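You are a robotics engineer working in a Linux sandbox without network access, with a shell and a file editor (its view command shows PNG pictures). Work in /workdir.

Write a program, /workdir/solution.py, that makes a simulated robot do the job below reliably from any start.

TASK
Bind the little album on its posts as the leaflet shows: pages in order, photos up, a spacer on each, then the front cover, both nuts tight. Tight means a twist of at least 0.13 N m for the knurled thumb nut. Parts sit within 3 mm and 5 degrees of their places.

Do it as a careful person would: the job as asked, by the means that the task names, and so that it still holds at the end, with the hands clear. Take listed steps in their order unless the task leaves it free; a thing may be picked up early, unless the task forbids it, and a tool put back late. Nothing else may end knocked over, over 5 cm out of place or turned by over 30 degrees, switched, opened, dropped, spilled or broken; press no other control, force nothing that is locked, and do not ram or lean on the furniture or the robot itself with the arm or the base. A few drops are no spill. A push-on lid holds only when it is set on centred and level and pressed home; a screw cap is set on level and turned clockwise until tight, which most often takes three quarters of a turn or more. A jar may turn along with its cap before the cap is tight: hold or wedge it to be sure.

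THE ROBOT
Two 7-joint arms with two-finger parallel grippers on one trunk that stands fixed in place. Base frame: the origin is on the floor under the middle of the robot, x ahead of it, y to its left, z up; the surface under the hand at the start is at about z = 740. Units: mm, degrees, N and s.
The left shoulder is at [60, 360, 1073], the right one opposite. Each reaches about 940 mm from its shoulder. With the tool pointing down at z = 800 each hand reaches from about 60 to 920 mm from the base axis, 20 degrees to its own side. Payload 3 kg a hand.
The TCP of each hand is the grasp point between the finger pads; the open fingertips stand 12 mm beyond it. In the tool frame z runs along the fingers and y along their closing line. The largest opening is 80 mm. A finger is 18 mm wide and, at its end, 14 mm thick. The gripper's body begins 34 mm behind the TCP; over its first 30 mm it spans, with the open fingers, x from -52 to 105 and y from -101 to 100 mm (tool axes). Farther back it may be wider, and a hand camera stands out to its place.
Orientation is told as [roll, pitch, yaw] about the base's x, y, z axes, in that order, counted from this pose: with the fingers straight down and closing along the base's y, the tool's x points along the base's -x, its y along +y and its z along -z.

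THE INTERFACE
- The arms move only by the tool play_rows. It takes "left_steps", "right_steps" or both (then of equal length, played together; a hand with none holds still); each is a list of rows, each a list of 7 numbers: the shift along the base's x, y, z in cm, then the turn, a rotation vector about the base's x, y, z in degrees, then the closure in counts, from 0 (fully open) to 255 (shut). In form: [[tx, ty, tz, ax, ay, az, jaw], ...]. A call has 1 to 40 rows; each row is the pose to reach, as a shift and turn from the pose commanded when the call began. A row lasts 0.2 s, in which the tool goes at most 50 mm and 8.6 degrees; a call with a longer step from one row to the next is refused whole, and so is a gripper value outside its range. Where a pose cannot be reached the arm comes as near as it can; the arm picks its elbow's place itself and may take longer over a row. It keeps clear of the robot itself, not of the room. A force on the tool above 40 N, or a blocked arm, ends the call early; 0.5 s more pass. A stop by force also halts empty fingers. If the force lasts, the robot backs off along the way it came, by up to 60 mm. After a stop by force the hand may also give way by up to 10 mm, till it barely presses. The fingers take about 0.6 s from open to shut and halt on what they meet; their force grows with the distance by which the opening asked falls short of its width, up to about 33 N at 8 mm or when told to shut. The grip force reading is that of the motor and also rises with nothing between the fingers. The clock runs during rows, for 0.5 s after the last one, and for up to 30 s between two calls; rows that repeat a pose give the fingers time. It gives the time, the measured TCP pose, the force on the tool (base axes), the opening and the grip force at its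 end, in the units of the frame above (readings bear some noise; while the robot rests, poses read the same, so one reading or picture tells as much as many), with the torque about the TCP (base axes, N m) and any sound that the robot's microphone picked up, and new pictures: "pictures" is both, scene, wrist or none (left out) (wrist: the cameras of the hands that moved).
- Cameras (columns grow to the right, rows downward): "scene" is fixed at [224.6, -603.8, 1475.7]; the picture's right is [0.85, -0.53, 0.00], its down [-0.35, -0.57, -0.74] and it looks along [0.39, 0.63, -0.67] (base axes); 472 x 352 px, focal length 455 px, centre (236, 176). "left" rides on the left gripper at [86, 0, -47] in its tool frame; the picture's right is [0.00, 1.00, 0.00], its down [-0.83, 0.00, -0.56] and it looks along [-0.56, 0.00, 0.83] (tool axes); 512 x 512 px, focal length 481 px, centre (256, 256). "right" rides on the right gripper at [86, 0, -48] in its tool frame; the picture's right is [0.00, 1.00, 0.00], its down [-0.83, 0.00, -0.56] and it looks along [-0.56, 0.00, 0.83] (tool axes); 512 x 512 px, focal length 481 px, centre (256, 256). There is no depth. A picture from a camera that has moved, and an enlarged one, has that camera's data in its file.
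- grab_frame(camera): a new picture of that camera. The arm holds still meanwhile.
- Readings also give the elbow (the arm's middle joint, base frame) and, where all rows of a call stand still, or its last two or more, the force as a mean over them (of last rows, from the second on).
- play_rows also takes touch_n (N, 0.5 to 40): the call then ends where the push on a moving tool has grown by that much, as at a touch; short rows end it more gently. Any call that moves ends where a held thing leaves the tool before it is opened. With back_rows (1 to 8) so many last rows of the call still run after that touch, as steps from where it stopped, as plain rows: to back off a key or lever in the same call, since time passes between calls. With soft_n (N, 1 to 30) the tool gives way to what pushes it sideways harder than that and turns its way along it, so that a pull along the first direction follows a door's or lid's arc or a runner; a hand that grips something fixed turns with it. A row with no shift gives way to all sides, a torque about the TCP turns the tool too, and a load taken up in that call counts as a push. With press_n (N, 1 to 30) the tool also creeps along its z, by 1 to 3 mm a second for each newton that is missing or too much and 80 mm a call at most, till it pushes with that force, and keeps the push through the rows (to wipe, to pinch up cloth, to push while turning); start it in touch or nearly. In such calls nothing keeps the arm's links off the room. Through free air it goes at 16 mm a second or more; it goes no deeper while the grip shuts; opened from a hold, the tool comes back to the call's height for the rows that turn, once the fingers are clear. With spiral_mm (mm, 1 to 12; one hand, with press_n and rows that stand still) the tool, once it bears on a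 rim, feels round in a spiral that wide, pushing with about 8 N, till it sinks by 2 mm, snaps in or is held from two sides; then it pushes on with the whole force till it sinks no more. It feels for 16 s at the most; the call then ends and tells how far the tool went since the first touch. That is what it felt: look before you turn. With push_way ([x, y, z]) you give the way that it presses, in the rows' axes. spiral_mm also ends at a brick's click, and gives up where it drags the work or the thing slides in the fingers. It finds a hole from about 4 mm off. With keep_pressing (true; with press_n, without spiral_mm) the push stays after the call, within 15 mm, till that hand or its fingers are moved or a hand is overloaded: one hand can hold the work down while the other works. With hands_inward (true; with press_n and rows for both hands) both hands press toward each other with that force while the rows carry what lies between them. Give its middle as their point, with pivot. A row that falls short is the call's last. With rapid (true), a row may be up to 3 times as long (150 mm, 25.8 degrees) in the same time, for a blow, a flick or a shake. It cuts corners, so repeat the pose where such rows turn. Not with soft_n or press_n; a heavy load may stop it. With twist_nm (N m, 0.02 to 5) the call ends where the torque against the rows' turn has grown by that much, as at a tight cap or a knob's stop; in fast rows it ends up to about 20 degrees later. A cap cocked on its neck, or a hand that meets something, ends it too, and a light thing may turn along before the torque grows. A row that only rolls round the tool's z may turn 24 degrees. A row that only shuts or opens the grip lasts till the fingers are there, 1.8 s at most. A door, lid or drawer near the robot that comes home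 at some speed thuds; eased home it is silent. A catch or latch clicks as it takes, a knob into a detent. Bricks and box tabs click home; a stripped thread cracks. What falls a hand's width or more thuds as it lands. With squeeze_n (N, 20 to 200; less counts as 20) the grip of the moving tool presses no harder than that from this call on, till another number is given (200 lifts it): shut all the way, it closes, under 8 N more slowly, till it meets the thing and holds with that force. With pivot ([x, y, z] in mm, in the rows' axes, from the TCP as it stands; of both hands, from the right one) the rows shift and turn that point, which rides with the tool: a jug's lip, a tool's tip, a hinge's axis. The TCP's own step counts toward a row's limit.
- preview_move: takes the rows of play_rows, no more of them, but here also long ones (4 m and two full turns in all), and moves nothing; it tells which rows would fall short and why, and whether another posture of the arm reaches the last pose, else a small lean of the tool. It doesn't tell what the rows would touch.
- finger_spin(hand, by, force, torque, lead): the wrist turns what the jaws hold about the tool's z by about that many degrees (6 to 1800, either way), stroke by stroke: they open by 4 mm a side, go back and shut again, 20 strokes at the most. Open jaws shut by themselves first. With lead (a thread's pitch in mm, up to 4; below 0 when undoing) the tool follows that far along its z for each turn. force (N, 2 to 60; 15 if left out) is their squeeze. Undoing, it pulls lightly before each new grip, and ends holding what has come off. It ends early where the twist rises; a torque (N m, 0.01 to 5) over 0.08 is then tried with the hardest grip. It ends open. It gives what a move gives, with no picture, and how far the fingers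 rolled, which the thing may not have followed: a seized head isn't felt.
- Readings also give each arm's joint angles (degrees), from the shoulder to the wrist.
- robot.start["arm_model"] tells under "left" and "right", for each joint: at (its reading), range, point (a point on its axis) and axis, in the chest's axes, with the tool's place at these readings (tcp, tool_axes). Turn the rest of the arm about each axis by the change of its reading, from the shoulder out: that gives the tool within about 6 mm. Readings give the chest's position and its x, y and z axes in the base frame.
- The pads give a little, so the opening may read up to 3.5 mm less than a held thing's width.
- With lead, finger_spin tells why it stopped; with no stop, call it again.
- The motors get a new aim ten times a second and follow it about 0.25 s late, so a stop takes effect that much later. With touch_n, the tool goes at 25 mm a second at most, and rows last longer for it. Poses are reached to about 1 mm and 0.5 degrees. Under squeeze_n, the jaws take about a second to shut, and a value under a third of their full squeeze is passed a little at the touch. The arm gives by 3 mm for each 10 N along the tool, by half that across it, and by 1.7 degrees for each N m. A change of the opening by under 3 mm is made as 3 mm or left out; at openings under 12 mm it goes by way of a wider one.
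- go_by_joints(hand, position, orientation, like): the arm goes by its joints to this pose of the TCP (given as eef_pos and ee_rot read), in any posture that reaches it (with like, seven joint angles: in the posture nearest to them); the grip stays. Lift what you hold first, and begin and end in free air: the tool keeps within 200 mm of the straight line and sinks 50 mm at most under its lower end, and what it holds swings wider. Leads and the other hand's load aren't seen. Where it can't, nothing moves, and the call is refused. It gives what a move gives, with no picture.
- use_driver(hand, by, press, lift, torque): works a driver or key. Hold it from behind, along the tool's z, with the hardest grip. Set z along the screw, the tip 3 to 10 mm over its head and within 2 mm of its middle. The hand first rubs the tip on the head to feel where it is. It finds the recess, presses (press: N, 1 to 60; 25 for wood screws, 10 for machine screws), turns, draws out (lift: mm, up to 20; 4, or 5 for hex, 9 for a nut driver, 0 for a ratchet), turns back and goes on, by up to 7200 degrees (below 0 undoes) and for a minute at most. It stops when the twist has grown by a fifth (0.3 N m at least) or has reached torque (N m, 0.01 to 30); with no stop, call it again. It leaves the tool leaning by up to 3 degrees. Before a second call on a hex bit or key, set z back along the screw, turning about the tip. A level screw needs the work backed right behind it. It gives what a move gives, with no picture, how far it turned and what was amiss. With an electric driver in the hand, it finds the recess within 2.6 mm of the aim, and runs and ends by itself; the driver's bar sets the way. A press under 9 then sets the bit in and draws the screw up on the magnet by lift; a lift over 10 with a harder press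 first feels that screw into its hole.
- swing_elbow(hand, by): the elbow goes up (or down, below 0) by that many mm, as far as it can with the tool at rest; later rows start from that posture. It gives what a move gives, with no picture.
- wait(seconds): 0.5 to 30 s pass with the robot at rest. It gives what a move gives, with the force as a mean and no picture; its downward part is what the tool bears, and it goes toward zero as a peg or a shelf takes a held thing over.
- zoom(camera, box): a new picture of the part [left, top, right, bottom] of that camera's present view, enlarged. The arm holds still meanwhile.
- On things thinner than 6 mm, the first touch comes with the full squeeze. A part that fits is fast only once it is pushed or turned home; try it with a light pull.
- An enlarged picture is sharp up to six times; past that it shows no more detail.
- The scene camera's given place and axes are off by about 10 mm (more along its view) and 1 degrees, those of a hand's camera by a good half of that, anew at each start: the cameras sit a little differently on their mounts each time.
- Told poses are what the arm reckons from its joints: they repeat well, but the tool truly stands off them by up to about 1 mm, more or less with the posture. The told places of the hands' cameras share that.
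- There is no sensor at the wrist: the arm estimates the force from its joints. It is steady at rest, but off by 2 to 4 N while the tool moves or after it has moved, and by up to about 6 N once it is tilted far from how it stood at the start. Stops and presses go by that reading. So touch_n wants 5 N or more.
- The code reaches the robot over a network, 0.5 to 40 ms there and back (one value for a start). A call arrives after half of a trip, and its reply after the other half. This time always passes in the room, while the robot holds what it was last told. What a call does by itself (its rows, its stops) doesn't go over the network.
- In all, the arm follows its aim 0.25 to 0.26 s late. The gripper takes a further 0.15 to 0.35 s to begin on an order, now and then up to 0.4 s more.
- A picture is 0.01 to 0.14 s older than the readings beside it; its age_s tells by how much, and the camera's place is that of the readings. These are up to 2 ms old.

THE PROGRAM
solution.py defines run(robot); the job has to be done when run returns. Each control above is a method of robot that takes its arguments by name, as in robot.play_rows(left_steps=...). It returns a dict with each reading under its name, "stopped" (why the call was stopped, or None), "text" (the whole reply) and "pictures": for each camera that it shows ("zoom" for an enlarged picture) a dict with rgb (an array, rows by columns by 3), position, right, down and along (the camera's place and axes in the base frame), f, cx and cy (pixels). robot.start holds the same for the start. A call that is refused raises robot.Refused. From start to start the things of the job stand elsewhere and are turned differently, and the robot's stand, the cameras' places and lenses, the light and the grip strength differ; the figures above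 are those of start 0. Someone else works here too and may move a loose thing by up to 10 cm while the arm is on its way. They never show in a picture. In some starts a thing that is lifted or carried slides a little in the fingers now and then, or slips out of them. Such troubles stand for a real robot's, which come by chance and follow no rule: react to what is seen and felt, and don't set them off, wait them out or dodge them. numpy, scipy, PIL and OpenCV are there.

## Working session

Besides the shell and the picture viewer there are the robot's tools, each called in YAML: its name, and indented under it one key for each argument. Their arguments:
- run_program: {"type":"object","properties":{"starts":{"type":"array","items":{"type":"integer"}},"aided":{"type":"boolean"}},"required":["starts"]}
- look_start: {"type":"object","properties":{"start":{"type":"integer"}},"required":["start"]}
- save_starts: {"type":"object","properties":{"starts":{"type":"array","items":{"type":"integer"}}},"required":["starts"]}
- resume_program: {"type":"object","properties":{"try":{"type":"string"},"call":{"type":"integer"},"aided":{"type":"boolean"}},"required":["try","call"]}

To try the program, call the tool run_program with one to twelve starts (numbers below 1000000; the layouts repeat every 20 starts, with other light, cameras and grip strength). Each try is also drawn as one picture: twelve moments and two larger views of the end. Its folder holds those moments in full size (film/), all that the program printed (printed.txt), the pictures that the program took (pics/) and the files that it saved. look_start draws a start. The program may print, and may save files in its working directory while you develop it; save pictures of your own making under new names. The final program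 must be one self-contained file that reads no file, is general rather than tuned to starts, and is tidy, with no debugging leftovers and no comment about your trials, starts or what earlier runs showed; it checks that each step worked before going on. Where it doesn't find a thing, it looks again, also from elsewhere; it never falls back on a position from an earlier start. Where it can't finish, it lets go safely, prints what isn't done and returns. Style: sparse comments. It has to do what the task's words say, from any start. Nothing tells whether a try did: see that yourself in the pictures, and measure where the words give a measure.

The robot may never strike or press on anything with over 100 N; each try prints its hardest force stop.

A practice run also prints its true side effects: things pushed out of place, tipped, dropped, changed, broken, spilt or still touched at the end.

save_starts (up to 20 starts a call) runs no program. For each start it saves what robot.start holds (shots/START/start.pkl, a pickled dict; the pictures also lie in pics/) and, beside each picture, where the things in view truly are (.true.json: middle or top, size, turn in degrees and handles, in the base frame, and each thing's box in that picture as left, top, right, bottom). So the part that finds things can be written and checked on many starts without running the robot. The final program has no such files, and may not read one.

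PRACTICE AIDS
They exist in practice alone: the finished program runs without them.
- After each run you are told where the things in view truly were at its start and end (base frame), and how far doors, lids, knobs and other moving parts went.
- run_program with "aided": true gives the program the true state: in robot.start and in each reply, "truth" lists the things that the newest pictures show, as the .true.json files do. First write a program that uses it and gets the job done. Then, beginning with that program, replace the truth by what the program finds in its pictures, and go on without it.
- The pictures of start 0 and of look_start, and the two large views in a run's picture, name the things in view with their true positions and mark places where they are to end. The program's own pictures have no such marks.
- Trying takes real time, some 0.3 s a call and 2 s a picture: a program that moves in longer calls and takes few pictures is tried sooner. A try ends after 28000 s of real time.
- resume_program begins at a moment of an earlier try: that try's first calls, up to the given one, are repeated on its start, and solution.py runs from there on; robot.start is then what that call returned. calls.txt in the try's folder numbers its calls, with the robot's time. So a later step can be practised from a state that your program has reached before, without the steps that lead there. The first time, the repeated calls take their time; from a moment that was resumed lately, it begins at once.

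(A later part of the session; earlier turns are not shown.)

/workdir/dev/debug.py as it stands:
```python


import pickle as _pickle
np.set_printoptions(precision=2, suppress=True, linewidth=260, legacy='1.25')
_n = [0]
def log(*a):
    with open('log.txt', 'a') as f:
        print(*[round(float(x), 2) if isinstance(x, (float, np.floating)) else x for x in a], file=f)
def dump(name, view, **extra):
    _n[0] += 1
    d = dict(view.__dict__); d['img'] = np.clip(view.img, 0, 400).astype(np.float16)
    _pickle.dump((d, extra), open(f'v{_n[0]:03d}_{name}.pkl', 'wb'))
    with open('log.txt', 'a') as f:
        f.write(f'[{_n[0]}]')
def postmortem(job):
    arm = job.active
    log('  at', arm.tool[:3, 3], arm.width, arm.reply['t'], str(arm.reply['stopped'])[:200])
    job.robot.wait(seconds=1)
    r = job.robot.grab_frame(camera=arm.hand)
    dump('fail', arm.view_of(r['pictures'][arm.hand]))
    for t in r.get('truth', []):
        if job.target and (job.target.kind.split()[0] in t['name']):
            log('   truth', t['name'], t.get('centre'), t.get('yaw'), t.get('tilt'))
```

run_program:
  starts: [21,26,27,24]
  aided: true

```text
start 21: the program crashed; ended at 566 s after 349 calls; force stops 0; side effects: none; picture: runs/017_start21/film.png
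truly, at the start (base frame, mm): red album page middle [745.0, -380.0, 767.0], turned -90.0 degrees; spacer strip middle [805.0, 155.0, 766.0], turned 0.0 degrees; yellow album page middle [635.0, 40.0, 767.0], turned -90.0 degrees; spacer strip middle [805.0, 210.0, 766.0], turned 0.0 degrees; green album page middle [855.0, 40.0, 767.0], turned -90.0 degrees; spacer strip middle [805.0, -495.0, 766.0], turned 0.0 degrees; teal album page middle [635.0, -380.0, 767.0], turned -90.0 degrees; spacer strip middle [805.0, -550.0, 766.0], turned 0.0 degrees; pink album page middle [745.0, 40.0, 767.0], turned -90.0 degrees; spacer strip middle [615.0, -170.0, 766.0], turned -90.0 degrees; front cover middle [855.0, -380.0, 766.0], turned -90.0 degrees; knurled thumb nut middle [665.0, -123.0, 759.0], turned 16.0 degrees; knurled thumb nut middle [680.0, -205.0, 759.0], turned -90.0 degrees; grey project board middle [745.0, -170.0, 755.0], turned -90.0 degrees; back cover middle [785.0, -170.0, 792.0], turned -90.0 degrees
truly, at the end (base frame, mm): red album page middle [785.0, -170.0, 773.0], turned -90.0 degrees; yellow album page middle [786.0, -169.0, 780.0], turned -90.0 degrees; spacer strip middle [805.0, -170.0, 802.0], turned -90.0 degrees; green album page middle [786.0, -170.0, 787.0], turned -90.0 degrees; teal album page middle [785.0, -169.0, 794.0], turned -90.0 degrees; pink album page middle [785.0, -169.0, 800.0], turned -90.0 degrees; front cover middle [785.0, -170.0, 808.0], turned -90.0 degrees; knurled thumb nut middle [717.0, -92.0, 759.0], turned 36.0 degrees; knurled thumb nut middle [680.0, -205.0, 759.0], turned -90.0 degrees; back cover middle [785.0, -170.0, 792.0], turned -90.0 degrees; grey project board middle [745.0, -170.0, 755.0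], turned -90.0 degrees; album leaflet middle [1078.0, -222.0, 873.0], turned -100.0 degrees
Trying again: the front cover is not seen flat on the stack.
Trying again: the right arm stopped: stopped in row 9 (right hand): the held thing left the tool; the commanded pose is now the measured one.
Traceback (most recent call last):
  File "solution.py", line 1499, in add
    self.set_nut(arm, part, post)
    ~~~~~~~~~~~~^^^^^^^^^^^^^^^^^
  File "solution.py", line 1277, in set_nut
    self.carry(arm, part, moved(tip, 14 * UP) @ inv(self.held))
    ~~~~~~~~~~^^^^^^^^^^^^^^^^^^^^^^^^^^^^^^^^^^^^^^^^^^^^^^^^^
  File "solution.py", line 1214, in carry
    raise Trouble(f'the {arm.hand} arm stopped: {stop[:110]}')
<run_path>.Trouble: the right arm stopped: stopped in row 9 (right hand): the held thing left the tool; the commanded pose is now the measured one

During handling of the above exception, another exception occurred:

Traceback (most recent call last):
  File "solution.py", line 1543, in run
    job.bind()
    ~~~~~~~~^^
  File "solution.py", line 1536, in bind
    nut = self.add('nut', post)
  File "solution.py", line 1507, in add
    part = self.recover(kind, post, attempt)
  File "solution.py", line 1480, in recover
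    if part is not None and self.search(part):
                            ~~~~~~~~~~~^^^^^^
  File "solution.py", line 1446, in search
    for face in [kind] + [UNDERSIDE[kind]] * (kind in UNDERSIDE):
                          ~~~~~~~~~^^^^^^
KeyError: 'nut'

start 26: the program ran to its end; ended at 1496 s after 1075 calls; force stops 0; side effects: none; picture: runs/017_start26/film.png
truly, at the start (base frame, mm): red album page middle [745.0, -230.0, 767.0], turned -90.0 degrees; spacer strip middle [805.0, 305.0, 766.0], turned 0.0 degrees; yellow album page middle [635.0, 190.0, 767.0], turned -90.0 degrees; spacer strip middle [805.0, 360.0, 766.0], turned 0.0 degrees; green album page middle [855.0, 190.0, 767.0], turned -90.0 degrees; spacer strip middle [805.0, -345.0, 766.0], turned 0.0 degrees; teal album page middle [635.0, -230.0, 767.0], turned -90.0 degrees; spacer strip middle [805.0, -400.0, 766.0], turned 0.0 degrees; pink album page middle [745.0, 190.0, 767.0], turned -90.0 degrees; spacer strip middle [615.0, -20.0, 766.0], turned -90.0 degrees; front cover middle [855.0, -230.0, 766.0], turned -90.0 degrees; knurled thumb nut middle [680.0, 15.0, 759.0], turned -90.0 degrees; knurled thumb nut middle [680.0, -55.0, 759.0], turned -90.0 degrees; back cover middle [785.0, -20.0, 792.0], turned -90.0 degrees; grey project board middle [745.0, -20.0, 755.0], turned -90.0 degrees
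truly, at the end (base frame, mm): red album page middle [784.0, -21.0, 773.0], turned -90.0 degrees; spacer strip middle [804.0, -21.0, 796.0], turned -90.0 degrees; yellow album page middle [784.0, -21.0, 780.0], turned -90.0 degrees; spacer strip middle [804.0, -21.0, 803.0], turned -90.0 degrees; green album page middle [784.0, -21.0, 787.0], turned -90.0 degrees; spacer strip middle [805.0, -21.0, 782.0], turned 90.0 degrees; teal album page middle [784.0, -21.0, 794.0], turned -90.0 degrees; spacer strip middle [804.0, -21.0, 789.0], turned -90.0 degrees; pink album page middle [784.0, -22.0, 801.0], turned -90.0 degrees; spacer strip middle [804.0, -22.0, 775.0], turned -90.0 degrees; front cover middle [784.0, -22.0, 807.0], turned -90.0 degrees; knurled thumb nut middle [804.0, 29.0, 814.0], turned 166.0 degrees
Trying again: the spacer is not seen well in the fingers.
Trying again: the spacer does not go on the posts.
Trying again: the right arm stopped: out of reach.
Trying again: the right arm stopped: stopped in row 10 (right hand): the held thing left the tool; the commanded pose is now the measured one.
Trying again: the teal page is not where it was.
Trying again: the front cover is not seen flat on the stack.
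Trying again: the nut is not seen well in the fingers.
Trying again: the nut is not seen well in the fingers.
Trying again: the nut is not seen well in the fingers.
Trying again: the nut is not seen well in the fingers.
Trying again: the nut is not seen well in the fingers.
Trying again: the nut is not seen well in the fingers.
Trying again: the nut is not seen well in the fingers.
Trying again: the nut is not seen well in the fingers.
Not done: the nut could not be put on

start 27: the program ran to its end; ended at 1440 s after 1097 calls; force stops 0; side effects: none; picture: runs/017_start27/film.png
truly, at the start (base frame, mm): red album page middle [745.0, -280.0, 767.0], turned -90.0 degrees; spacer strip middle [805.0, 255.0, 766.0], turned 0.0 degrees; yellow album page middle [635.0, 140.0, 767.0], turned -90.0 degrees; spacer strip middle [805.0, 310.0, 766.0], turned 0.0 degrees; green album page middle [855.0, 140.0, 767.0], turned -90.0 degrees; spacer strip middle [805.0, -395.0, 766.0], turned 0.0 degrees; teal album page middle [635.0, -280.0, 767.0], turned -90.0 degrees; spacer strip middle [805.0, -450.0, 766.0], turned 0.0 degrees; pink album page middle [745.0, 140.0, 767.0], turned -90.0 degrees; spacer strip middle [615.0, -70.0, 766.0], turned -90.0 degrees; front cover middle [855.0, -280.0, 766.0], turned -90.0 degrees; knurled thumb nut middle [680.0, -35.0, 759.0], turned -90.0 degrees; knurled thumb nut middle [679.0, -95.0, 759.0], turned -105.0 degrees; grey project board middle [745.0, -70.0, 755.0], turned -90.0 degrees; back cover middle [785.0, -70.0, 792.0], turned -90.0 degrees
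truly, at the end (base frame, mm): red album page middle [785.0, -71.0, 773.0], turned -90.0 degrees; yellow album page middle [785.0, -70.0, 780.0], turned -90.0 degrees; spacer strip middle [806.0, -71.0, 803.0], turned -90.0 degrees; green album page middle [786.0, -70.0, 787.0], turned -89.0 degrees; teal album page middle [786.0, -71.0, 794.0], turned -90.0 degrees; pink album page middle [785.0, -70.0, 801.0], turned -90.0 degrees; front cover middle [785.0, -72.0, 807.0], turned -90.0 degrees; knurled thumb nut middle [806.0, -21.0, 814.0], turned -170.0 degrees; knurled thumb nut middle [679.0, -96.0, 759.0], turned -105.0 degrees
Not done: the nut does not get tight

start 24: the program ran to its end; ended at 1298 s after 978 calls; force stops 0; side effects: none; picture: runs/017_start24/film.png
truly, at the start (base frame, mm): red album page middle [695.0, -380.0, 767.0], turned -90.0 degrees; spacer strip middle [755.0, 155.0, 766.0], turned 0.0 degrees; yellow album page middle [585.0, 40.0, 767.0], turned -90.0 degrees; spacer strip middle [755.0, 210.0, 766.0], turned 0.0 degrees; green album page middle [805.0, 40.0, 767.0], turned -90.0 degrees; spacer strip middle [755.0, -495.0, 766.0], turned 0.0 degrees; teal album page middle [585.0, -380.0, 767.0], turned -90.0 degrees; spacer strip middle [755.0, -550.0, 766.0], turned 0.0 degrees; pink album page middle [695.0, 40.0, 767.0], turned -90.0 degrees; spacer strip middle [565.0, -170.0, 766.0], turned -90.0 degrees; front cover middle [805.0, -380.0, 766.0], turned -90.0 degrees; knurled thumb nut middle [630.0, -135.0, 759.0], turned -90.0 degrees; knurled thumb nut middle [630.0, -205.0, 759.0], turned -90.0 degrees; red twine middle [812.0, 312.0, 745.0]; back cover middle [735.0, -170.0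, 792.0], turned -90.0 degrees; grey project board middle [695.0, -170.0, 755.0], turned -90.0 degrees
truly, at the end (base frame, mm): red album page middle [735.0, -170.0, 773.0], turned -90.0 degrees; spacer strip middle [755.0, -170.0, 796.0], turned -91.0 degrees; yellow album page middle [736.0, -170.0, 780.0], turned -90.0 degrees; spacer strip middle [754.0, -170.0, 803.0], turned -91.0 degrees; green album page middle [735.0, -169.0, 787.0], turned -90.0 degrees; spacer strip middle [755.0, -170.0, 782.0], turned 90.0 degrees; teal album page middle [735.0, -170.0, 794.0], turned -91.0 degrees; pink album page middle [735.0, -170.0, 801.0], turned -91.0 degrees; front cover middle [735.0, -170.0, 807.0], turned -91.0 degrees; knurled thumb nut middle [630.0, -135.0, 759.0], turned -90.0 degrees; knurled thumb nut middle [755.0, -120.0, 814.0], turned -151.0 degrees
Not done: the nut does not get tight
```

```bash
cd /workdir; ls; ls runs | tail -20; wc -l dev/*.py; cat dev/build.sh
```

```text
__pycache__
dev
pics
runs
shots
solution.py
start0
008_start10
008_start2
008_start3
009_start10
009_start2
009_start7
010_start2
011_start2
012_start2
013_start21
013_start24
013_start26
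013_start27
014_start27
015_start27
016_start27
017_start21
017_start24
017_start26
017_start27
    30 dev/base.py
    38 dev/colstat.py
    23 dev/debug.py
    14 dev/ed.py
    15 dev/load.py
    12 dev/mont.py
    23 dev/ortho.py
   522 dev/p1_vision.py
   170 dev/p2_arm.py
   834 dev/p3_job.py
   521 dev/p3_old.py
    38 dev/plan_test.py
    17 dev/show.py
    11 dev/t1.py
    42 dev/t2.py
    14 dev/t3.py
    19 dev/t4.py
    40 dev/t5.py
    14 dev/t6.py
    11 dev/t7.py
    16 dev/t8.py
     3 dev/t9.py
    72 dev/x1.py
  2499 total
#!/bin/bash
cd /workdir
cat dev/p1_vision.py dev/debug.py dev/p2_arm.py dev/p3_job.py $1 > solution.py && python3 -m py_compile solution.py
```

```bash
cd /workdir; cat dev/p1_vision.py
```

```text
import functools

import numpy as np
import cv2
from scipy.ndimage import uniform_filter1d
from scipy.spatial import cKDTree
from scipy.spatial.transform import Rotation

# Part frame: origin under the middle, x along the length, y toward the holes, z up. Sizes in mm.
LENGTH, HOLE_X, HOLE_R = 148.0, 50.0, 3.3
POST_R, POST_TOP = 2.5, 52.0
NUT_R, NUT_H, BORE_R = 9.0, 11.0, 2.8
PHOTO = 4.0
PAGES = ('red', 'yellow', 'green', 'teal', 'pink')
# log(R/G), log(B/G) after balancing on the grey board
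TINT = {'red': (0.88, 0.02), 'yellow': (0.27, -1.02), 'green': (-0.49, -0.54), 'teal': (-0.63, 0.01),
        'pink': (0.44, 0.12), 'spacer': (0.31, -0.39), 'cover': (-0.24, 0.38), 'back': (-0.24, 0.38),
        'nut': (0.25, -0.95)}
UNDERSIDE = {kind: kind + ' underside' for kind in PAGES + ('cover',)}
COARSE, FINE = (7, 4, 2.5, 1.6, 1.0, 0.7), (1.8, 1.2, 0.8, 0.6)
DOWN = np.diag([-1.0, 1.0, -1.0])
UP = np.array([0.0, 0.0, 1.0])


def length_of(kind):
    return 2 * NUT_R if kind == 'nut' else LENGTH


def width_of(kind):
    return {'spacer': 18.0, 'nut': 2 * NUT_R}.get(kind, 58.0)


def thickness_of(kind):
    return {'spacer': 4.0, 'nut': NUT_H, 'cover': 3.5, 'back': 3.5}.get(kind.split()[0], 3.0)


def hole_y(kind):
    return 0.0 if kind in ('spacer', 'nut') else 20.0


def pose(p=(0, 0, 0), R=None):
    T = np.eye(4)
    T[:3, 3] = p
    if R is not None:
        T[:3, :3] = R
    return T


def turn(axis, degrees):
    axis = np.asarray(axis, float)
    return Rotation.from_rotvec(axis / np.linalg.norm(axis) * degrees, degrees=True).as_matrix()


def twist(v):
    return pose(v[:3], Rotation.from_rotvec(v[3:], degrees=True).as_matrix())


def untwist(T):
    return np.r_[T[:3, 3], Rotation.from_matrix(T[:3, :3]).as_rotvec(degrees=True)]


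def inv(T):
    return pose(-T[:3, :3].T @ T[:3, 3], T[:3, :3].T)


def apply(T, P):
    return np.asarray(P, float) @ T[:3, :3].T + T[:3, 3]


def unit(v):
    v = np.asarray(v, float)
    return v / (np.linalg.norm(v, axis=-1, keepdims=True) + 1e-12)


def heading(T):
    return np.degrees(np.arctan2(T[1, 0], T[0, 0]))


def tilt(T):
    return np.degrees(np.arccos(min(1.0, abs(T[2, 2]))))


def wrap(degrees):
    return (degrees + 180.0) % 360.0 - 180.0


def chroma(rgb):
    c = np.log(np.maximum(rgb, 0) + 4.0)
    return np.stack([c[..., 0] - c[..., 1], c[..., 2] - c[..., 1]], -1)


def likeness(rgb, kind):
    c, kind = chroma(rgb), kind.split()[0]
    t = np.array(TINT[kind]) * 0.95
    size = np.linalg.norm(t)
    along = c @ t / size
    across = np.abs(c[..., 0] * t[1] - c[..., 1] * t[0]) / size
    strong = np.clip((along / size - 0.3) / 0.35, 0, 1)
    if kind not in ('red', 'yellow', 'nut'):
        strong = strong * np.clip(((3.2 if kind in ('cover', 'back') else 2.2) - along / size) / 0.5, 0, 1)
    return (strong * np.exp(-(across / (0.04 + 0.26 * np.abs(along))) ** 4)).astype(np.float32)


def board_grey(rgb, guess=None):
    """The board's colour in a picture: the bluest of the big dull patches, or the one nearest a guess."""
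    px = cv2.resize(rgb, (96, 96), interpolation=cv2.INTER_AREA).reshape(-1, 3)
    px = px[(px.min(1) > 35) & (px.max(1) < 254)]
    if len(px) < 200:
        return np.zeros(2) if guess is None else guess
    c = chroma(px)
    count, edges, _ = np.histogram2d(c[:, 0], c[:, 1], bins=90, range=[[-0.45, 0.45]] * 2)
    count = cv2.GaussianBlur(count, (0, 0), 1.5)
    peaks = (edges[:-1] + 0.005)[np.argwhere((count == cv2.dilate(count, np.ones((5, 5)))) & (count > 0))]
    share = np.array([(np.linalg.norm(c - p, axis=1) < 0.04).mean() for p in peaks])
    if guess is None:
        ok = (share > 0.06) & (peaks[:, 1] < 0.25) & (peaks[:, 0] > -0.2)
        rank = peaks[:, 1] - peaks[:, 0] + 0.2 * share
    else:
        off = np.linalg.norm(peaks - guess, axis=1)
        ok = (share > 0.02) & (off < 0.13)
        rank = 0.15 * share - off
    if not ok.any():
        return np.zeros(2) if guess is None else guess
    best = peaks[ok][np.argmax(rank[ok])]
    return c[np.linalg.norm(c - best, axis=1) < 0.04].mean(0)


class View:
    """One picture with its camera. `fix` corrects the told camera pose."""

    def __init__(self, pic, fix=None, grey=None, fingers=None):
        u, _, vt = np.linalg.svd(np.column_stack([pic['right'], pic['down'], pic['along']]))
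        self.told = pose(pic['position'], u @ vt)
        self.f, self.c = float(pic['f']), np.array([pic['cx'], pic['cy']], float) - 0.5
        rgb = pic['rgb'].astype(np.float32)
        self.grey = board_grey(rgb, grey)
        gain = np.exp([-self.grey[0], 0.0, -self.grey[1]]).astype(np.float32)
        self.img = cv2.GaussianBlur(rgb * gain, (0, 0), 0.7)
        self.size = np.array(rgb.shape[1::-1])
        self.free = np.ones(rgb.shape[:2], np.uint8)
        self.set_fix(np.eye(4) if fix is None else fix)
        for corners in fingers or ():
            self.cover_up(corners)

    def set_fix(self, fix):
        self.T = self.told @ fix
        self.eye = self.T[:3, 3]

    def cover_up(self, corners):
        uv = np.clip(self.px(corners), -5000, 5000).astype(np.int32)
        cv2.fillConvexPoly(self.free, cv2.convexHull(uv), 0)

    def depth(self, P):
        return (np.asarray(P) - self.eye) @ self.T[:3, 2]

    def px(self, P):
        Q = (np.asarray(P, float) - self.eye) @ self.T[:3, :3]
        return Q[..., :2] / np.maximum(Q[..., 2:], 1.0) * self.f + self.c

    def hit(self, uv, z):
        d = (np.asarray(uv, float) - self.c) / self.f
        d = np.concatenate([d, np.ones(d.shape[:-1] + (1,))], -1) @ self.T[:3, :3].T
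        return self.eye + d * ((z - self.eye[2]) / np.minimum(d[..., 2:], -0.2))

    def at(self, uv):
        m = np.clip(uv, -10, 4000).astype(np.float32).reshape(-1, uv.shape[-2], 2)
        return cv2.remap(self.img, m, None, cv2.INTER_LINEAR, borderMode=cv2.BORDER_REPLICATE).reshape(
            uv.shape[:-1] + (3,))

    def shows(self, uv, margin=2):
        inside = np.all((uv >= margin) & (uv <= self.size - 1 - margin), -1)
        ij = np.clip(np.round(uv), 0, self.size - 1).astype(int)
        return inside & (self.free[ij[..., 1], ij[..., 0]] > 0)

    def plan(self, centre, half, z, step):
        """The picture laid flat on the plane at height z: points, colours and where they are seen."""
        g = np.arange(-round(half / step), round(half / step) + 1) * step
        P = np.stack(np.meshgrid(centre[0] + g, centre[1] + g, [z], indexing='ij'), -1)[:, :, 0]
        uv = self.px(P)
        return P, self.at(uv), self.shows(uv) & (self.depth(P) > 20)


def stencil(kind, x, y):
    """Masks in the part frame: bare face, pictured face, and the ring around the part."""
    if kind == 'nut':
        r = np.hypot(x, y)
        return r < NUT_R - 1, np.zeros(x.shape, bool), (r > NUT_R + 7) & (r < NUT_R + 13)
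    out = np.maximum(np.abs(x) - LENGTH / 2, np.abs(y) - width_of(kind) / 2)
    ring = (out > 3) & (out < 12)
    if kind in PAGES:
        marked = (np.abs(x) < 66) & (y > -24) & (y < 5)
        bare = (out < -1) & ((y > 10) | (np.abs(x) > 69))
    elif kind == 'cover':
        marked = (np.abs(x) < 42) & (y > -19) & (y < 3)
        bare = (out < -1) & ((np.abs(x) > 47) | (y > 8) | (y < -23))
    else:
        marked = np.zeros(x.shape, bool)
        bare = out < -1
    return bare, marked, ring


def spot_parts(view, kind, centre, half, z, most, step, least=0.3):
    """Rough poses of flat parts of one kind around a centre, best first, as (score, pose)."""
    size = length_of(kind) / 2 + 18
    P, rgb, seen = view.plan(centre, half + size, z + thickness_of(kind) / 2, step)
    seen = seen.astype(np.float32)
    like = likeness(rgb, kind) * seen
    if like.sum() * step ** 2 < 120:
        return []
    c = chroma(rgb)
    if kind in PAGES:
        mark = np.clip((c[..., 1] - c[..., 0] - 0.2) / 0.3, 0, 1).astype(np.float32) * seen * (1 - like)
    else:
        mark = seen - like
    n = int(size / step)
    gx, gy = np.meshgrid(*[np.arange(-n, n + 1) * step] * 2, indexing='ij')
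    best = np.full(seen.shape, -1.0, np.float32)
    best_angle = np.zeros(seen.shape, np.float32)

    def mean(img, mask):
        k = mask.astype(np.float32) / mask.sum()
        share = cv2.filter2D(seen, -1, k, borderType=cv2.BORDER_CONSTANT)
        return cv2.filter2D(img, -1, k, borderType=cv2.BORDER_CONSTANT) / np.maximum(share, 0.55)

    for angle in np.arange(0, {'spacer': 180, 'back': 180, 'nut': 1}.get(kind, 360), 5.0):
        ca, sa = np.cos(np.radians(angle)), np.sin(np.radians(angle))
        bare, marked, ring = stencil(kind, gx * ca + gy * sa, gy * ca - gx * sa)
        score = mean(like, bare)
        if marked.any():
            score = score * (0.45 + 0.55 * np.minimum(mean(mark, marked) / 0.6, 1))
        score = score - 1.3 * mean(like, ring)
        better = score > best
        best[better], best_angle[better] = score[better], angle
    best[np.abs(P[..., :2] - np.asarray(centre)[:2]).max(-1) > half] = -1
    found = []
    while len(found) < most and best.max() > least:
        i = np.unravel_index(np.argmax(best), best.shape)
        T = pose([P[i][0], P[i][1], z], turn(UP, best_angle[i]))
        found.append((float(best[i]), T))
        local = apply(inv(T), P)
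        best[(np.abs(local[..., 0]) < size + 4) & (np.abs(local[..., 1]) < width_of(kind))] = -1
    return found


@functools.cache
def outline(kind):
    """Points on a part's top edges and the way out of the material there; which are on holes, which on photos."""
    a, b, top = LENGTH / 2, width_of(kind) / 2, thickness_of(kind)
    rows = []
    for s in (-1, 1):
        rows += [(x, s * b, top, 0, s, 0) for x in np.arange(-a + 2, a - 1, 3.0)]
        rows += [(s * a, y, top, s, 0, 0) for y in np.arange(-b + 2, b - 1, 2.0)]
        for t in np.arange(24) * np.pi / 12 if kind != 'back' else ():
            rows.append((s * HOLE_X + HOLE_R * np.cos(t), hole_y(kind) + HOLE_R * np.sin(t), top, -np.cos(t), -np.sin(t), 1))
        for middle in (-48, 0, 48) if kind in PAGES else ():
            rows += [(middle + x, -9.5 + s * 16.5, top + PHOTO, 0, s, 2) for x in np.arange(-18, 19, 4.0)]
    rows = np.array(rows)
    return rows[:, :3], rows[:, 3:] * [1, 1, 0], rows[:, 5] == 1, rows[:, 5] == 2


def nut_outline(eye):
    """The same for the silhouette of a nut, seen from `eye` in its own frame."""
    t = np.arange(48) * np.pi / 24
    N = np.c_[np.cos(t), np.sin(t), 0 * t]
    far = ((eye - NUT_R * N) * N).sum(1) < 0
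    above = eye[2] > NUT_H / 2
    P = np.r_[(NUT_R - 0.2) * N + np.where(far == above, NUT_H - 0.2, 0.2)[:, None] * UP,
              BORE_R * N[::2] + above * NUT_H * UP]
    N = np.r_[N, -N[::2]]
    along = np.cross(N, UP)
    away = np.hypot(*eye[:2])
    for s in (-1, 1) if away > 3 * NUT_R else ():
        n = turn(UP, s * np.degrees(np.arccos(NUT_R / away))) @ unit(eye * [1, 1, 0])
        P = np.r_[P, (NUT_R - 0.1) * n + np.arange(1, NUT_H)[:, None] * UP]
        N, along = (np.r_[a, np.tile(b, (len(P) - len(a), 1))] for a, b in ((N, n), (along, UP)))
    return P, N, along


class Edges:
    """Measured edge points: model points P, pixels uv, normals n in the picture and weights w."""

    def __init__(self, view, P, uv, n, w, tried, found):
        self.view, self.found = view, found[tried]
        self.P, self.uv, self.n, self.w = (a[tried & found] for a in (P, uv, n, w))
        self.lengthwise = np.zeros(len(self.found), bool)

    def misfit(self, T):
        return ((self.view.px(apply(T, self.P)) - self.uv) * self.n).sum(1)


def profiles(view, T, P, N, along, reach):
    """Colours along the picture normals of model edge points, within `reach` mm to both sides."""
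    W = apply(T, P)
    uv = view.px(W)
    t = unit(view.px(W + 0.1 * along @ T[:3, :3].T) - uv)
    n = np.c_[t[:, 1], -t[:, 0]]
    out = ((view.px(W + 0.1 * N @ T[:3, :3].T) - uv) * n).sum(1) * 10
    n *= np.where(out < 0, -1, 1)[:, None]
    half = np.maximum(np.abs(out) * reach, 3.0)
    ok = view.shows(uv - 3 * n) & view.shows(uv + 3 * n) & (view.depth(W) > 20)
    steps = int(np.ceil(2 * half[ok].max())) + 4 if ok.any() else 5
    s = np.arange(-steps, steps + 1) * 0.5
    line = uv[:, None] + n[:, None] * s[None, :, None]
    colours = sum(view.at(line + k * t[:, None]) for k in (-1.0, 0.0, 1.0)) / 3
    return uv, n, s, colours, (np.abs(s)[None] <= half[:, None]) & view.shows(line), ok


def peak(g, i):
    rows = np.arange(len(g))
    i = np.clip(i, 1, g.shape[1] - 2)
    a, b, c = g[rows, i - 1], g[rows, i], g[rows, i + 1]
    return i + np.clip(0.5 * (a - c) / np.minimum(a - 2 * b + c, -1e-6), -1, 1)


def slope(colours):
    d = np.zeros_like(colours)
    d[:, 2:-2] = colours[:, 4:] - colours[:, :-4]
    return d


def colour_end(like, within, k):
    total = np.pad(np.cumsum(like, 1), ((0, 0), (k, k)), mode='edge')
    g = (2 * total[:, k:-k] - total[:, :-2 * k] - total[:, 2 * k:]) / k * within
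    return np.roll(g, 1, 1) / 2 + g / 2


def nut_edges(view, T, reach):
    P, N, along = nut_outline(apply(inv(T), view.eye))
    uv, n, s, colours, within, ok = profiles(view, T, P, N, along, reach)
    if reach > 2:
        ok &= np.hypot(P[:, 0], P[:, 1]) > 2 * BORE_R
    brass = colours @ np.float32([0.6, 0.4, -1.0])
    g = colour_end(brass, within, 4) * (np.roll(likeness(colours, 'nut'), 5, 1) > 0.2)
    uv = uv + n * (s[0] + 0.5 * peak(g, g.argmax(1)))[:, None]
    return Edges(view, P, uv, n, np.ones(len(P)), ok, g.max(1) > 5)


def part_edges(view, kind, T, reach):
    """Far off, the part's edge is where its colour ends; near, a clear step at or before that place."""
    if kind == 'nut':
        return nut_edges(view, T, reach)
    P, N, hole, photo = outline(kind)
    eye = apply(inv(T), view.eye)
    facing = (((eye - P) * N).sum(1) > 0) & ~hole
    P = np.where((facing & ~photo)[:, None], P * [1, 1, 0] + 0.3 * UP, P)
    uv, n, s, colours, within, ok = profiles(view, T, P, N, np.cross(N, UP), reach)
    zoom = view.f / np.maximum(view.depth(apply(T, P)), 20)
    ok &= ~photo | (~facing & (zoom > 3))
    if kind in PAGES:
        bare = 3 - PHOTO * (eye[1] + 26) / max(eye[2] - 7, 1)
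        ok &= (P[:, 1] > -28.9) | (np.abs(P[:, 0]) > 70) | (bare * zoom > 6) | (zoom <= 3)
    like = likeness(colours, kind)
    if reach > 2:
        like[photo] = 1 - like[photo]
        g = colour_end(like, within, 9)
        i = g.argmax(1)
        ok &= ~hole & ~(photo & (N[:, 1] < 0))
        good = g.max(1) > 0.35
    else:
        light = colours[photo].min(2)
        like[photo] = light > 0.7 * light.max(1, keepdims=True)
        g = np.linalg.norm(slope(colours), axis=2)
        g[photo] *= slope(light) < 0
        top = (g >= np.roll(g, 1, 1)) & (g > np.roll(g, -1, 1)) & within & (np.roll(like, 5, 1) > 0.25)
        top[facing] &= (np.roll(like, -4, 1) < 0.8 * np.roll(like, 5, 1))[facing]
        strong = top & (g > np.maximum(0.4 * (g * top).max(1, keepdims=True), 7.0))
        i = np.where(facing, (g * strong).argmax(1), strong.argmax(1))
        good = strong.any(1)
    uv = uv + n * (s[0] + 0.5 * peak(g, i))[:, None]
    edges = Edges(view, P, uv, n, np.where(facing, 0.4, 1.0), ok, good)
    edges.lengthwise = np.abs(N[ok, 0]) > 0.45
    return edges


def solve(residuals, prior, sigma, scale, rounds=6):
    """Robust Gauss-Newton from zero. residuals(x) gives pixels and weights; x is drawn toward prior."""
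    x = np.zeros(len(sigma))
    for _ in range(rounds):
        r, w = residuals(x)
        J = np.column_stack([(residuals(x + 1e-3 * e)[0] - r) * 1e3 for e in np.eye(len(x))])
        w = w / (1 + (r / scale) ** 2) ** 2 / 2.0 ** 2
        H = J.T @ (J * w[:, None]) + np.diag(1 / sigma ** 2)
        x = x - np.linalg.solve(H, J.T @ (w * r) + (x - prior) / sigma ** 2)
    return x, np.sqrt(np.diag(np.linalg.inv(H)))


def stack_up(edges, T):
    return np.concatenate([e.misfit(T) for e in edges]), np.concatenate([e.w for e in edges])


def refine(measure, T0, sigma, reaches):
    """Fits a pose to the edges that measure(T, reach) finds. Gives the pose and the share of edges that fit."""
    T, sigma = T0, np.array(sigma, float)
    for reach in reaches:
        edges = measure(T, reach)
        zoom = np.mean([e.view.f / max(e.view.depth(T[:3, 3]), 50) for e in edges])
        if sum(len(e.P) for e in edges) >= 12:
            T = T @ twist(solve(lambda v: stack_up(edges, T @ twist(v)), untwist(inv(T) @ T0), sigma,
                                max(1.2, 0.7 * reach * zoom))[0])
    fits = np.concatenate([e.found for e in edges])
    fits[fits.copy()] = np.abs(stack_up(edges, T)[0]) < max(1.0, 0.3 * zoom)
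    lengthwise = np.concatenate([e.lengthwise for e in edges])
    share = fits.sum() / max(30, len(fits))
    return T, min(share, 0.25 + fits[lengthwise].mean()) if lengthwise.any() else share


@functools.cache
def probes(kind):
    """Points on and around a part's top face, in groups, and what its colour counts in each group."""
    a, b = length_of(kind) / 2, width_of(kind) / 2
    x, y = np.random.default_rng(0).uniform(-1, 1, (2, 20000)) * [[a + 13], [b + 13]]
    bare, marked, ring = stencil(kind, x, y)
    ends = (np.abs(x) > a - 10) & (np.abs(y) < b)
    groups = [(bare, 0.7), (bare & ends, 0.3), (ring, -0.7), (ring & ends, -0.3), (marked, -0.4)]
    picks = [(np.flatnonzero(mask)[:int(110 * abs(weight))], weight) for mask, weight in groups if mask.any()]
    i = np.concatenate([i for i, _ in picks])
    member = np.repeat(np.eye(len(picks)), [len(i) for i, _ in picks], 0)
    z = NUT_H / 2 if kind == 'nut' else thickness_of(kind)
    return np.c_[x[i], y[i], np.full(len(i), z)], member, np.array([weight for _, weight in picks])


def hunt(views, kind, T, spread, count=1500, most=8):
    """Likely poses of a part within a spread (mm and degrees) of a guess, by its colour alone, as (score, pose)."""
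    P, member, weights = probes(kind)
    corners = np.array([(x, y, 0) for x in (-1, 1) for y in (-1, 1)]) * [length_of(kind) / 2, width_of(kind) / 2, 0]
    likes = [cv2.GaussianBlur(likeness(view.img, kind), (0, 0), 2) for view in views]
    rng, spread = np.random.default_rng(0), np.array(spread, float)

    def axes(v):
        return (Rotation.from_rotvec(v[:, 3:] * [0, 0, 1], degrees=True) *
                Rotation.from_rotvec(v[:, 3:] * [1, 1, 0], degrees=True)).as_matrix()

    def placed(v, points):
        return apply(T, points @ axes(v).transpose(0, 2, 1) + v[:, None, :3])

    def rate(v):
        X, score = placed(v, P), 0
        for view, like in zip(views, likes):
            uv = view.px(X)
            seen = view.shows(uv)
            ij = np.clip(uv, 0, view.size - 1).astype(int)
            doubt = 0.12 * member.sum(0)
            score += (((like[ij[..., 1], ij[..., 0]] * seen) @ member + 0.3 * doubt) / (seen @ member + doubt)) @ weights
        return score / len(views)

    def leaders(v, score, n, apart):
        C, left, kept = placed(v, corners), score.copy(), []
        while len(kept) < n and left.max() > -9:
            kept.append(left.argmax())
            left[np.linalg.norm(C - C[kept[-1]], axis=2).max(1) < apart] = -9
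        return kept

    v = rng.uniform(-1, 1, (count, 6)) * spread
    for step in (10, 6, 4, 2, 0):
        score = np.concatenate([rate(v[i:i + 1000]) for i in range(0, len(v), 1000)])
        kept = leaders(v, score, 40 if step else most, max(step, 6))
        v, score = v[kept], score[kept]
        if step:
            v = np.r_[v, np.clip(np.repeat(v, 25, 0) + rng.normal(size=(25 * len(v), 6)) * np.minimum(0.7 * step, spread), -spread, spread)]
    return [(s, T @ pose(x[:3], R)) for s, x, R in zip(score, v, axes(v))]


def fit_part(views, kind, T, sigma, reaches=COARSE, spread=None):
    """Fits a part's pose from a guess. While the fit is poor, it also starts from likely poses within a spread."""
    def fit(start, steps):
        return refine(lambda X, reach: [part_edges(view, kind, X, reach) for view in views], start, sigma, steps)

    best = fit(T, reaches)
    for _, start in hunt(views, kind, T, spread) if spread and best[1] < 0.7 else ():
        other = fit(start, COARSE[1:])
        if other[1] > best[1] + 0.05:
            best = other
        if best[1] > 0.7:
            break
    return best


def post_edges(view, T, low, reach):
    """The middle lines of both posts above height `low` of the album."""
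    P = np.array([(x, hole_y('back'), z) for x in (-HOLE_X, HOLE_X) for z in np.arange(low + 1.5, POST_TOP - 2, 0.7)])
    side = unit(np.cross(UP, P - apply(inv(T), view.eye)))
    uv, n, s, colours, within, ok = profiles(view, T, P, side, np.tile(UP, (len(P), 1)), reach + POST_R + 0.5)
    r = 2 * np.abs(((view.px(apply(T, P + POST_R * side)) - uv) * n).sum(1))
    g = np.minimum(np.linalg.norm(slope(colours), axis=2), 60) * within
    brass = likeness(colours, 'nut')
    k = np.arange(len(s))
    score = np.zeros_like(g)
    for i in np.flatnonzero(ok):
        a, b = np.interp(k - r[i], k, g[i]), np.interp(k + r[i], k, g[i])
        score[i] = (np.sqrt(a * b) + 0.15 * (a + b)) * uniform_filter1d(brass[i], 2 * int(r[i]) + 1)
    uv = uv + n * (s[0] + 0.5 * peak(score, score.argmax(1)))[:, None]
    return Edges(view, P, uv, n, np.ones(len(P)), ok, score.max(1) > 6)


def page_order(view, foot):
    """The pages in the order of the leaflet's steps. A step shows its new page, with its photos, in full colour."""
    uv = np.stack(np.meshgrid(*[np.arange(n) for n in view.size]), -1)
    ray = np.dstack([(uv - view.c) / view.f, np.ones(uv.shape[:2])]) @ view.T[:3, :3].T
    across, high = ray[..., 1] / ray[..., 0], ray[..., 2] / ray[..., 0]
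    free = (view.eye[2] + high * (foot[0] - view.eye[0]) > foot[2]) & (view.free > 0)
    c = chroma(view.img) + [-0.05, 0.1]

    def glow(tint, spread):
        along = np.maximum(c @ unit(tint), 0)
        off = np.linalg.norm(c - along[..., None] * unit(tint), axis=2) / (along + 1e-3)
        full = np.minimum(along / np.linalg.norm(tint), 1) ** 3 * np.exp(-(off / spread) ** 2)
        return cv2.GaussianBlur((full * free).astype(np.float32), (0, 0), 11)

    photos = glow((-0.7, 0.55), 0.35)
    places = {}
    for kind in PAGES:
        score = np.sqrt(glow(TINT[kind], 0.22) * photos)
        for _, _, at in places.values():
            score[np.linalg.norm(uv - at, axis=2) < 50] = 0
        i = np.unravel_index(score.argmax(), score.shape)
        log('  leaflet', kind, score.max(), score[np.linalg.norm(uv - uv[i], axis=2) > 45].max(), high[i])
        if score.max() < max(0.004, 1.3 * score[np.linalg.norm(uv - uv[i], axis=2) > 45].max()):
            return None
        places[kind] = across[i], np.arctan(high[i]), uv[i]
    heights = np.sort([place[1] for place in places.values()])
    split = heights[np.diff(heights).argmax()]
    return sorted(PAGES, key=lambda kind: (places[kind][1] <= split, -places[kind][0]))
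```

```bash
cd /workdir; cat dev/debug.py dev/p2_arm.py
```

```text
import pickle as _pickle
np.set_printoptions(precision=2, suppress=True, linewidth=260, legacy='1.25')
_n = [0]
def log(*a):
    with open('log.txt', 'a') as f:
        print(*[round(float(x), 2) if isinstance(x, (float, np.floating)) else x for x in a], file=f)
def dump(name, view, **extra):
    _n[0] += 1
    d = dict(view.__dict__); d['img'] = np.clip(view.img, 0, 400).astype(np.float16)
    _pickle.dump((d, extra), open(f'v{_n[0]:03d}_{name}.pkl', 'wb'))
    with open('log.txt', 'a') as f:
        f.write(f'[{_n[0]}]')
def postmortem(job):
    arm = job.active
    log('  at', arm.tool[:3, 3], arm.width, arm.reply['t'], str(arm.reply['stopped'])[:200])
    job.robot.wait(seconds=1)
    r = job.robot.grab_frame(camera=arm.hand)
    dump('fail', arm.view_of(r['pictures'][arm.hand]))
    for t in r.get('truth', []):
        if job.target and (job.target.kind.split()[0] in t['name']):
            log('   truth', t['name'], t.get('centre'), t.get('yaw'), t.get('tilt'))


SIDE = {'left': 1.0, 'right': -1.0}
TIPS = 12.0
# the hand camera's nominal pose in the tool frame
MOUNT = {hand: pose([85.9, 0.05, z], np.column_stack([[0, 1, 0], unit([-0.8268, 0, -0.5625]), unit([-0.5625, 0, 0.8268])]))
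         for hand, z in (('left', -47.2), ('right', -47.9))}
STRETCH = 712.0
SHORT = 'out of reach'


def attitude(yaw, lean=(0, 0)):
    """Tool axes: turned by yaw about the vertical, then leaning by a level rotation vector."""
    return Rotation.from_rotvec([lean[0], lean[1], 0], degrees=True).as_matrix() @ turn(UP, yaw) @ DOWN


def yaw_and_lean(R):
    axis = np.cross(-UP, R[:, 2])
    lean = unit(axis)[:2] * np.degrees(np.arccos(np.clip(-R[2, 2], -1, 1)))
    return heading(attitude(0, lean).T @ R) * -1, lean


class Arm:
    """One arm. Poses are 4 x 4, in the frame in which its camera's place is told."""

    def __init__(self, robot, hand):
        self.robot, self.hand, self.side = robot, hand, SIDE[hand]
        start = robot.start
        self.shoulder = np.array(start['chest position']) + np.array(start['arm_model'][hand]['point'][0])
        self.roll_range = start['arm_model'][hand]['range'][6]
        self.shift, self.skew, self.looks = np.zeros(3), np.zeros(3), 0
        self.fix, self.grey = np.eye(4), None
        self.floor, self.album = BOARD_Z, None
        self.take(start)
        self.note_camera(start['pictures'][hand])
        self.aim = self.tool
        self.jaw = self.counts(self.width)

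    @staticmethod
    def counts(width):
        return float(np.clip(round(255 * (1 - width / 80)), 0, 255))

    def take(self, reply):
        self.reply = reply
        R = Rotation.from_euler('xyz', reply[self.hand + '_ee_rot'], degrees=True).as_matrix() @ DOWN
        self.reading = pose(reply[self.hand + '_eef_pos'], R)
        self.width = reply[self.hand + '_width']
        self.force = np.array(reply[self.hand + '_ft_force'])
        self.joints = np.array(reply[self.hand + '_joint angles'])

    @property
    def tool(self):
        return pose(self.reading[:3, 3] + self.shift, twist(np.r_[0, 0, 0, self.skew])[:3, :3] @ self.reading[:3, :3])

    def note_camera(self, pic):
        T = pose(pic['position'], np.column_stack([pic['right'], pic['down'], pic['along']])) @ inv(MOUNT[self.hand])
        self.looks += 1
        k = max(0.25, 1 / self.looks)
        self.shift += k * (T[:3, 3] - self.reading[:3, 3] - self.shift)
        self.skew += k * (untwist(pose(R=T[:3, :3] @ self.reading[:3, :3].T))[3:] - self.skew)

    def view_of(self, pic):
        tool = self.tool
        w = self.width / 2
        boxes = [[(x, s * y, z) for x in (-a, a) for y in ys for z in zs] for s in (-1, 1)
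                 for a, ys, zs in ((10.5, (w - 2.5, w + 16), (-12, TIPS + 1)), (13, (w + 1, w + 32), (-34, -8)))]
        view = View(pic, self.fix, self.grey, [apply(tool, b) for b in boxes])
        view.tool = view.told @ inv(MOUNT[self.hand])
        return view

    def look(self, around=None, size=None):
        """A new picture; enlarged to `size` mm around a point if one is given."""
        pic = self.robot.grab_frame(camera=self.hand)['pictures'][self.hand] if around is None else None
        if pic is None:
            T = self.tool @ MOUNT[self.hand] @ self.fix
            Q = apply(inv(T), around)
            f = self.robot.start['pictures'][self.hand]['f']
            half = np.clip(size / 2 * f / Q[2], 43, 256)
            u, v = np.clip(Q[:2] / Q[2] * f + 256, half, 512 - half)
            box = [int(u - half), int(v - half), int(u - half) + int(2 * half), int(v - half) + int(2 * half)]
            pic = self.robot.zoom(camera=self.hand, box=box)['pictures']['zoom']
        self.note_camera(pic)
        return self.view_of(pic)

    def posture(self, T):
        """How far the wrist is from the shoulder, and the last joint's angle, for a tool pose."""
        z = T[:3, 2]
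        flange = T[:3, 3] - 207 * z - self.shoulder
        wrist = flange
        for _ in range(4):
            d = np.linalg.norm(wrist)
            bend = np.arccos(np.clip((d * d + 393 ** 2 - 327 ** 2) / (2 * d * 393), -1, 1)) + 0.21
            ray = wrist / d
            forearm = ray * np.cos(bend) - unit(UP - ray * ray[2]) * np.sin(bend)
            out = unit(forearm - z * (forearm @ z) + 0.3 * unit(flange * [1, 1, 0]) * max(0, forearm @ z - 0.8) / 0.2)
            wrist = flange - 88 * unit(out - z * (out @ z))
        roll = self.side * np.degrees(np.arctan2(-np.cross(out, -T[:3, 0]) @ z, out @ -T[:3, 0]))
        middle = np.mean(self.roll_range)
        return np.linalg.norm(wrist), middle + wrap(roll - middle)

    def reaches(self, T, spare=0.0):
        stretch, roll = self.posture(T)
        return 230 < stretch < STRETCH - spare and self.roll_range[0] + 10 < roll < self.roll_range[1] - 10

    def within_reach(self, T):
        """The same pose, leaning toward the shoulder as far as the arm needs it to."""
        axis = np.cross(T[:3, 3] - self.shoulder, UP)
        for lean in np.arange(0, 40, 0.5):
            X = pose(T[:3, 3], turn(axis, lean) @ T[:3, :3])
            if self.posture(X)[0] < STRETCH:
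                break
        return X

    def yaw_of(self, T):
        """A pose's yaw, unwound the way the last joint has to turn to get there."""
        yaw = yaw_and_lean(T[:3, :3])[0]
        d = T[:3, 3] - self.shoulder
        near = np.degrees(np.arctan2(d[1], d[0])) + self.side * self.posture(T)[1]
        return near + wrap(yaw - near)

    def line(self, A, B, speed=40.0, spin=8.0):
        """Poses from A to B, drawn toward the shoulder where the straight way is out of reach."""
        ya, yb = self.yaw_of(A), self.yaw_of(B)
        la, lb = yaw_and_lean(A[:3, :3])[1], yaw_and_lean(B[:3, :3])[1]
        d = B[:3, 3] - A[:3, 3]
        n = int(np.ceil(max(np.linalg.norm(d) / speed, (abs(yb - ya) + np.linalg.norm(lb - la)) / spin, 1e-6)))
        steps = np.ones(n) if n < 3 else np.r_[0.4, np.ones(n - 1), 0.5, 0.1]
        limit = max(STRETCH, self.posture(A)[0], self.posture(B)[0]) + 0.5
        path = []
        for k in np.cumsum(steps) / steps.sum():
            T = pose(A[:3, 3] + k * d, attitude(ya + k * (yb - ya), la + k * (lb - la)))
            path.append(moved(T, max(0, self.posture(T)[0] - limit) * unit((self.shoulder - T[:3, 3]) * [1, 1, 0])))
        return path

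    def play(self, path, **options):
        """Plays poses as rows. Gives why the arm did not get to the last one, or None."""
        path = list(path)
        while path:
            rows = []
            for T in path[:40]:
                w = untwist(pose(R=T[:3, :3] @ self.aim[:3, :3].T))[3:]
                if rows and np.linalg.norm(w) > 160:
                    break
                rows.append([float(v) for v in (*(T[:3, 3] - self.aim[:3, 3]) / 10, *w, self.jaw)])
            try:
                self.take(self.robot.play_rows(**{self.hand + '_steps': rows}, **options))
            except self.robot.Refused as refusal:
                return str(refusal)
            self.aim, path = path[len(rows) - 1], path[len(rows):]
            short = 'out of reach' in self.reply['text'] and np.abs(untwist(inv(self.aim) @ self.tool)).max() > 2
            if self.reply['stopped'] or short:
                self.aim = self.tool
                if self.reply['stopped'] or not path:
                    return self.reply['stopped'] or SHORT
                path = self.line(self.aim, path[0]) + path[1:]
        return None

    def go(self, *targets, speed=40.0, hold=1, **options):
        path = [self.aim]
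        for T in targets:
            path += self.line(path[-1], T, speed)
        return self.play(path[1:] + path[-1:] * hold, **options)

    def set_jaw(self, width, rows=4, **options):
        self.jaw = self.counts(width)
        return self.play([self.aim] * rows, **options)


def moved(T, d):
    return pose(d) @ T
```

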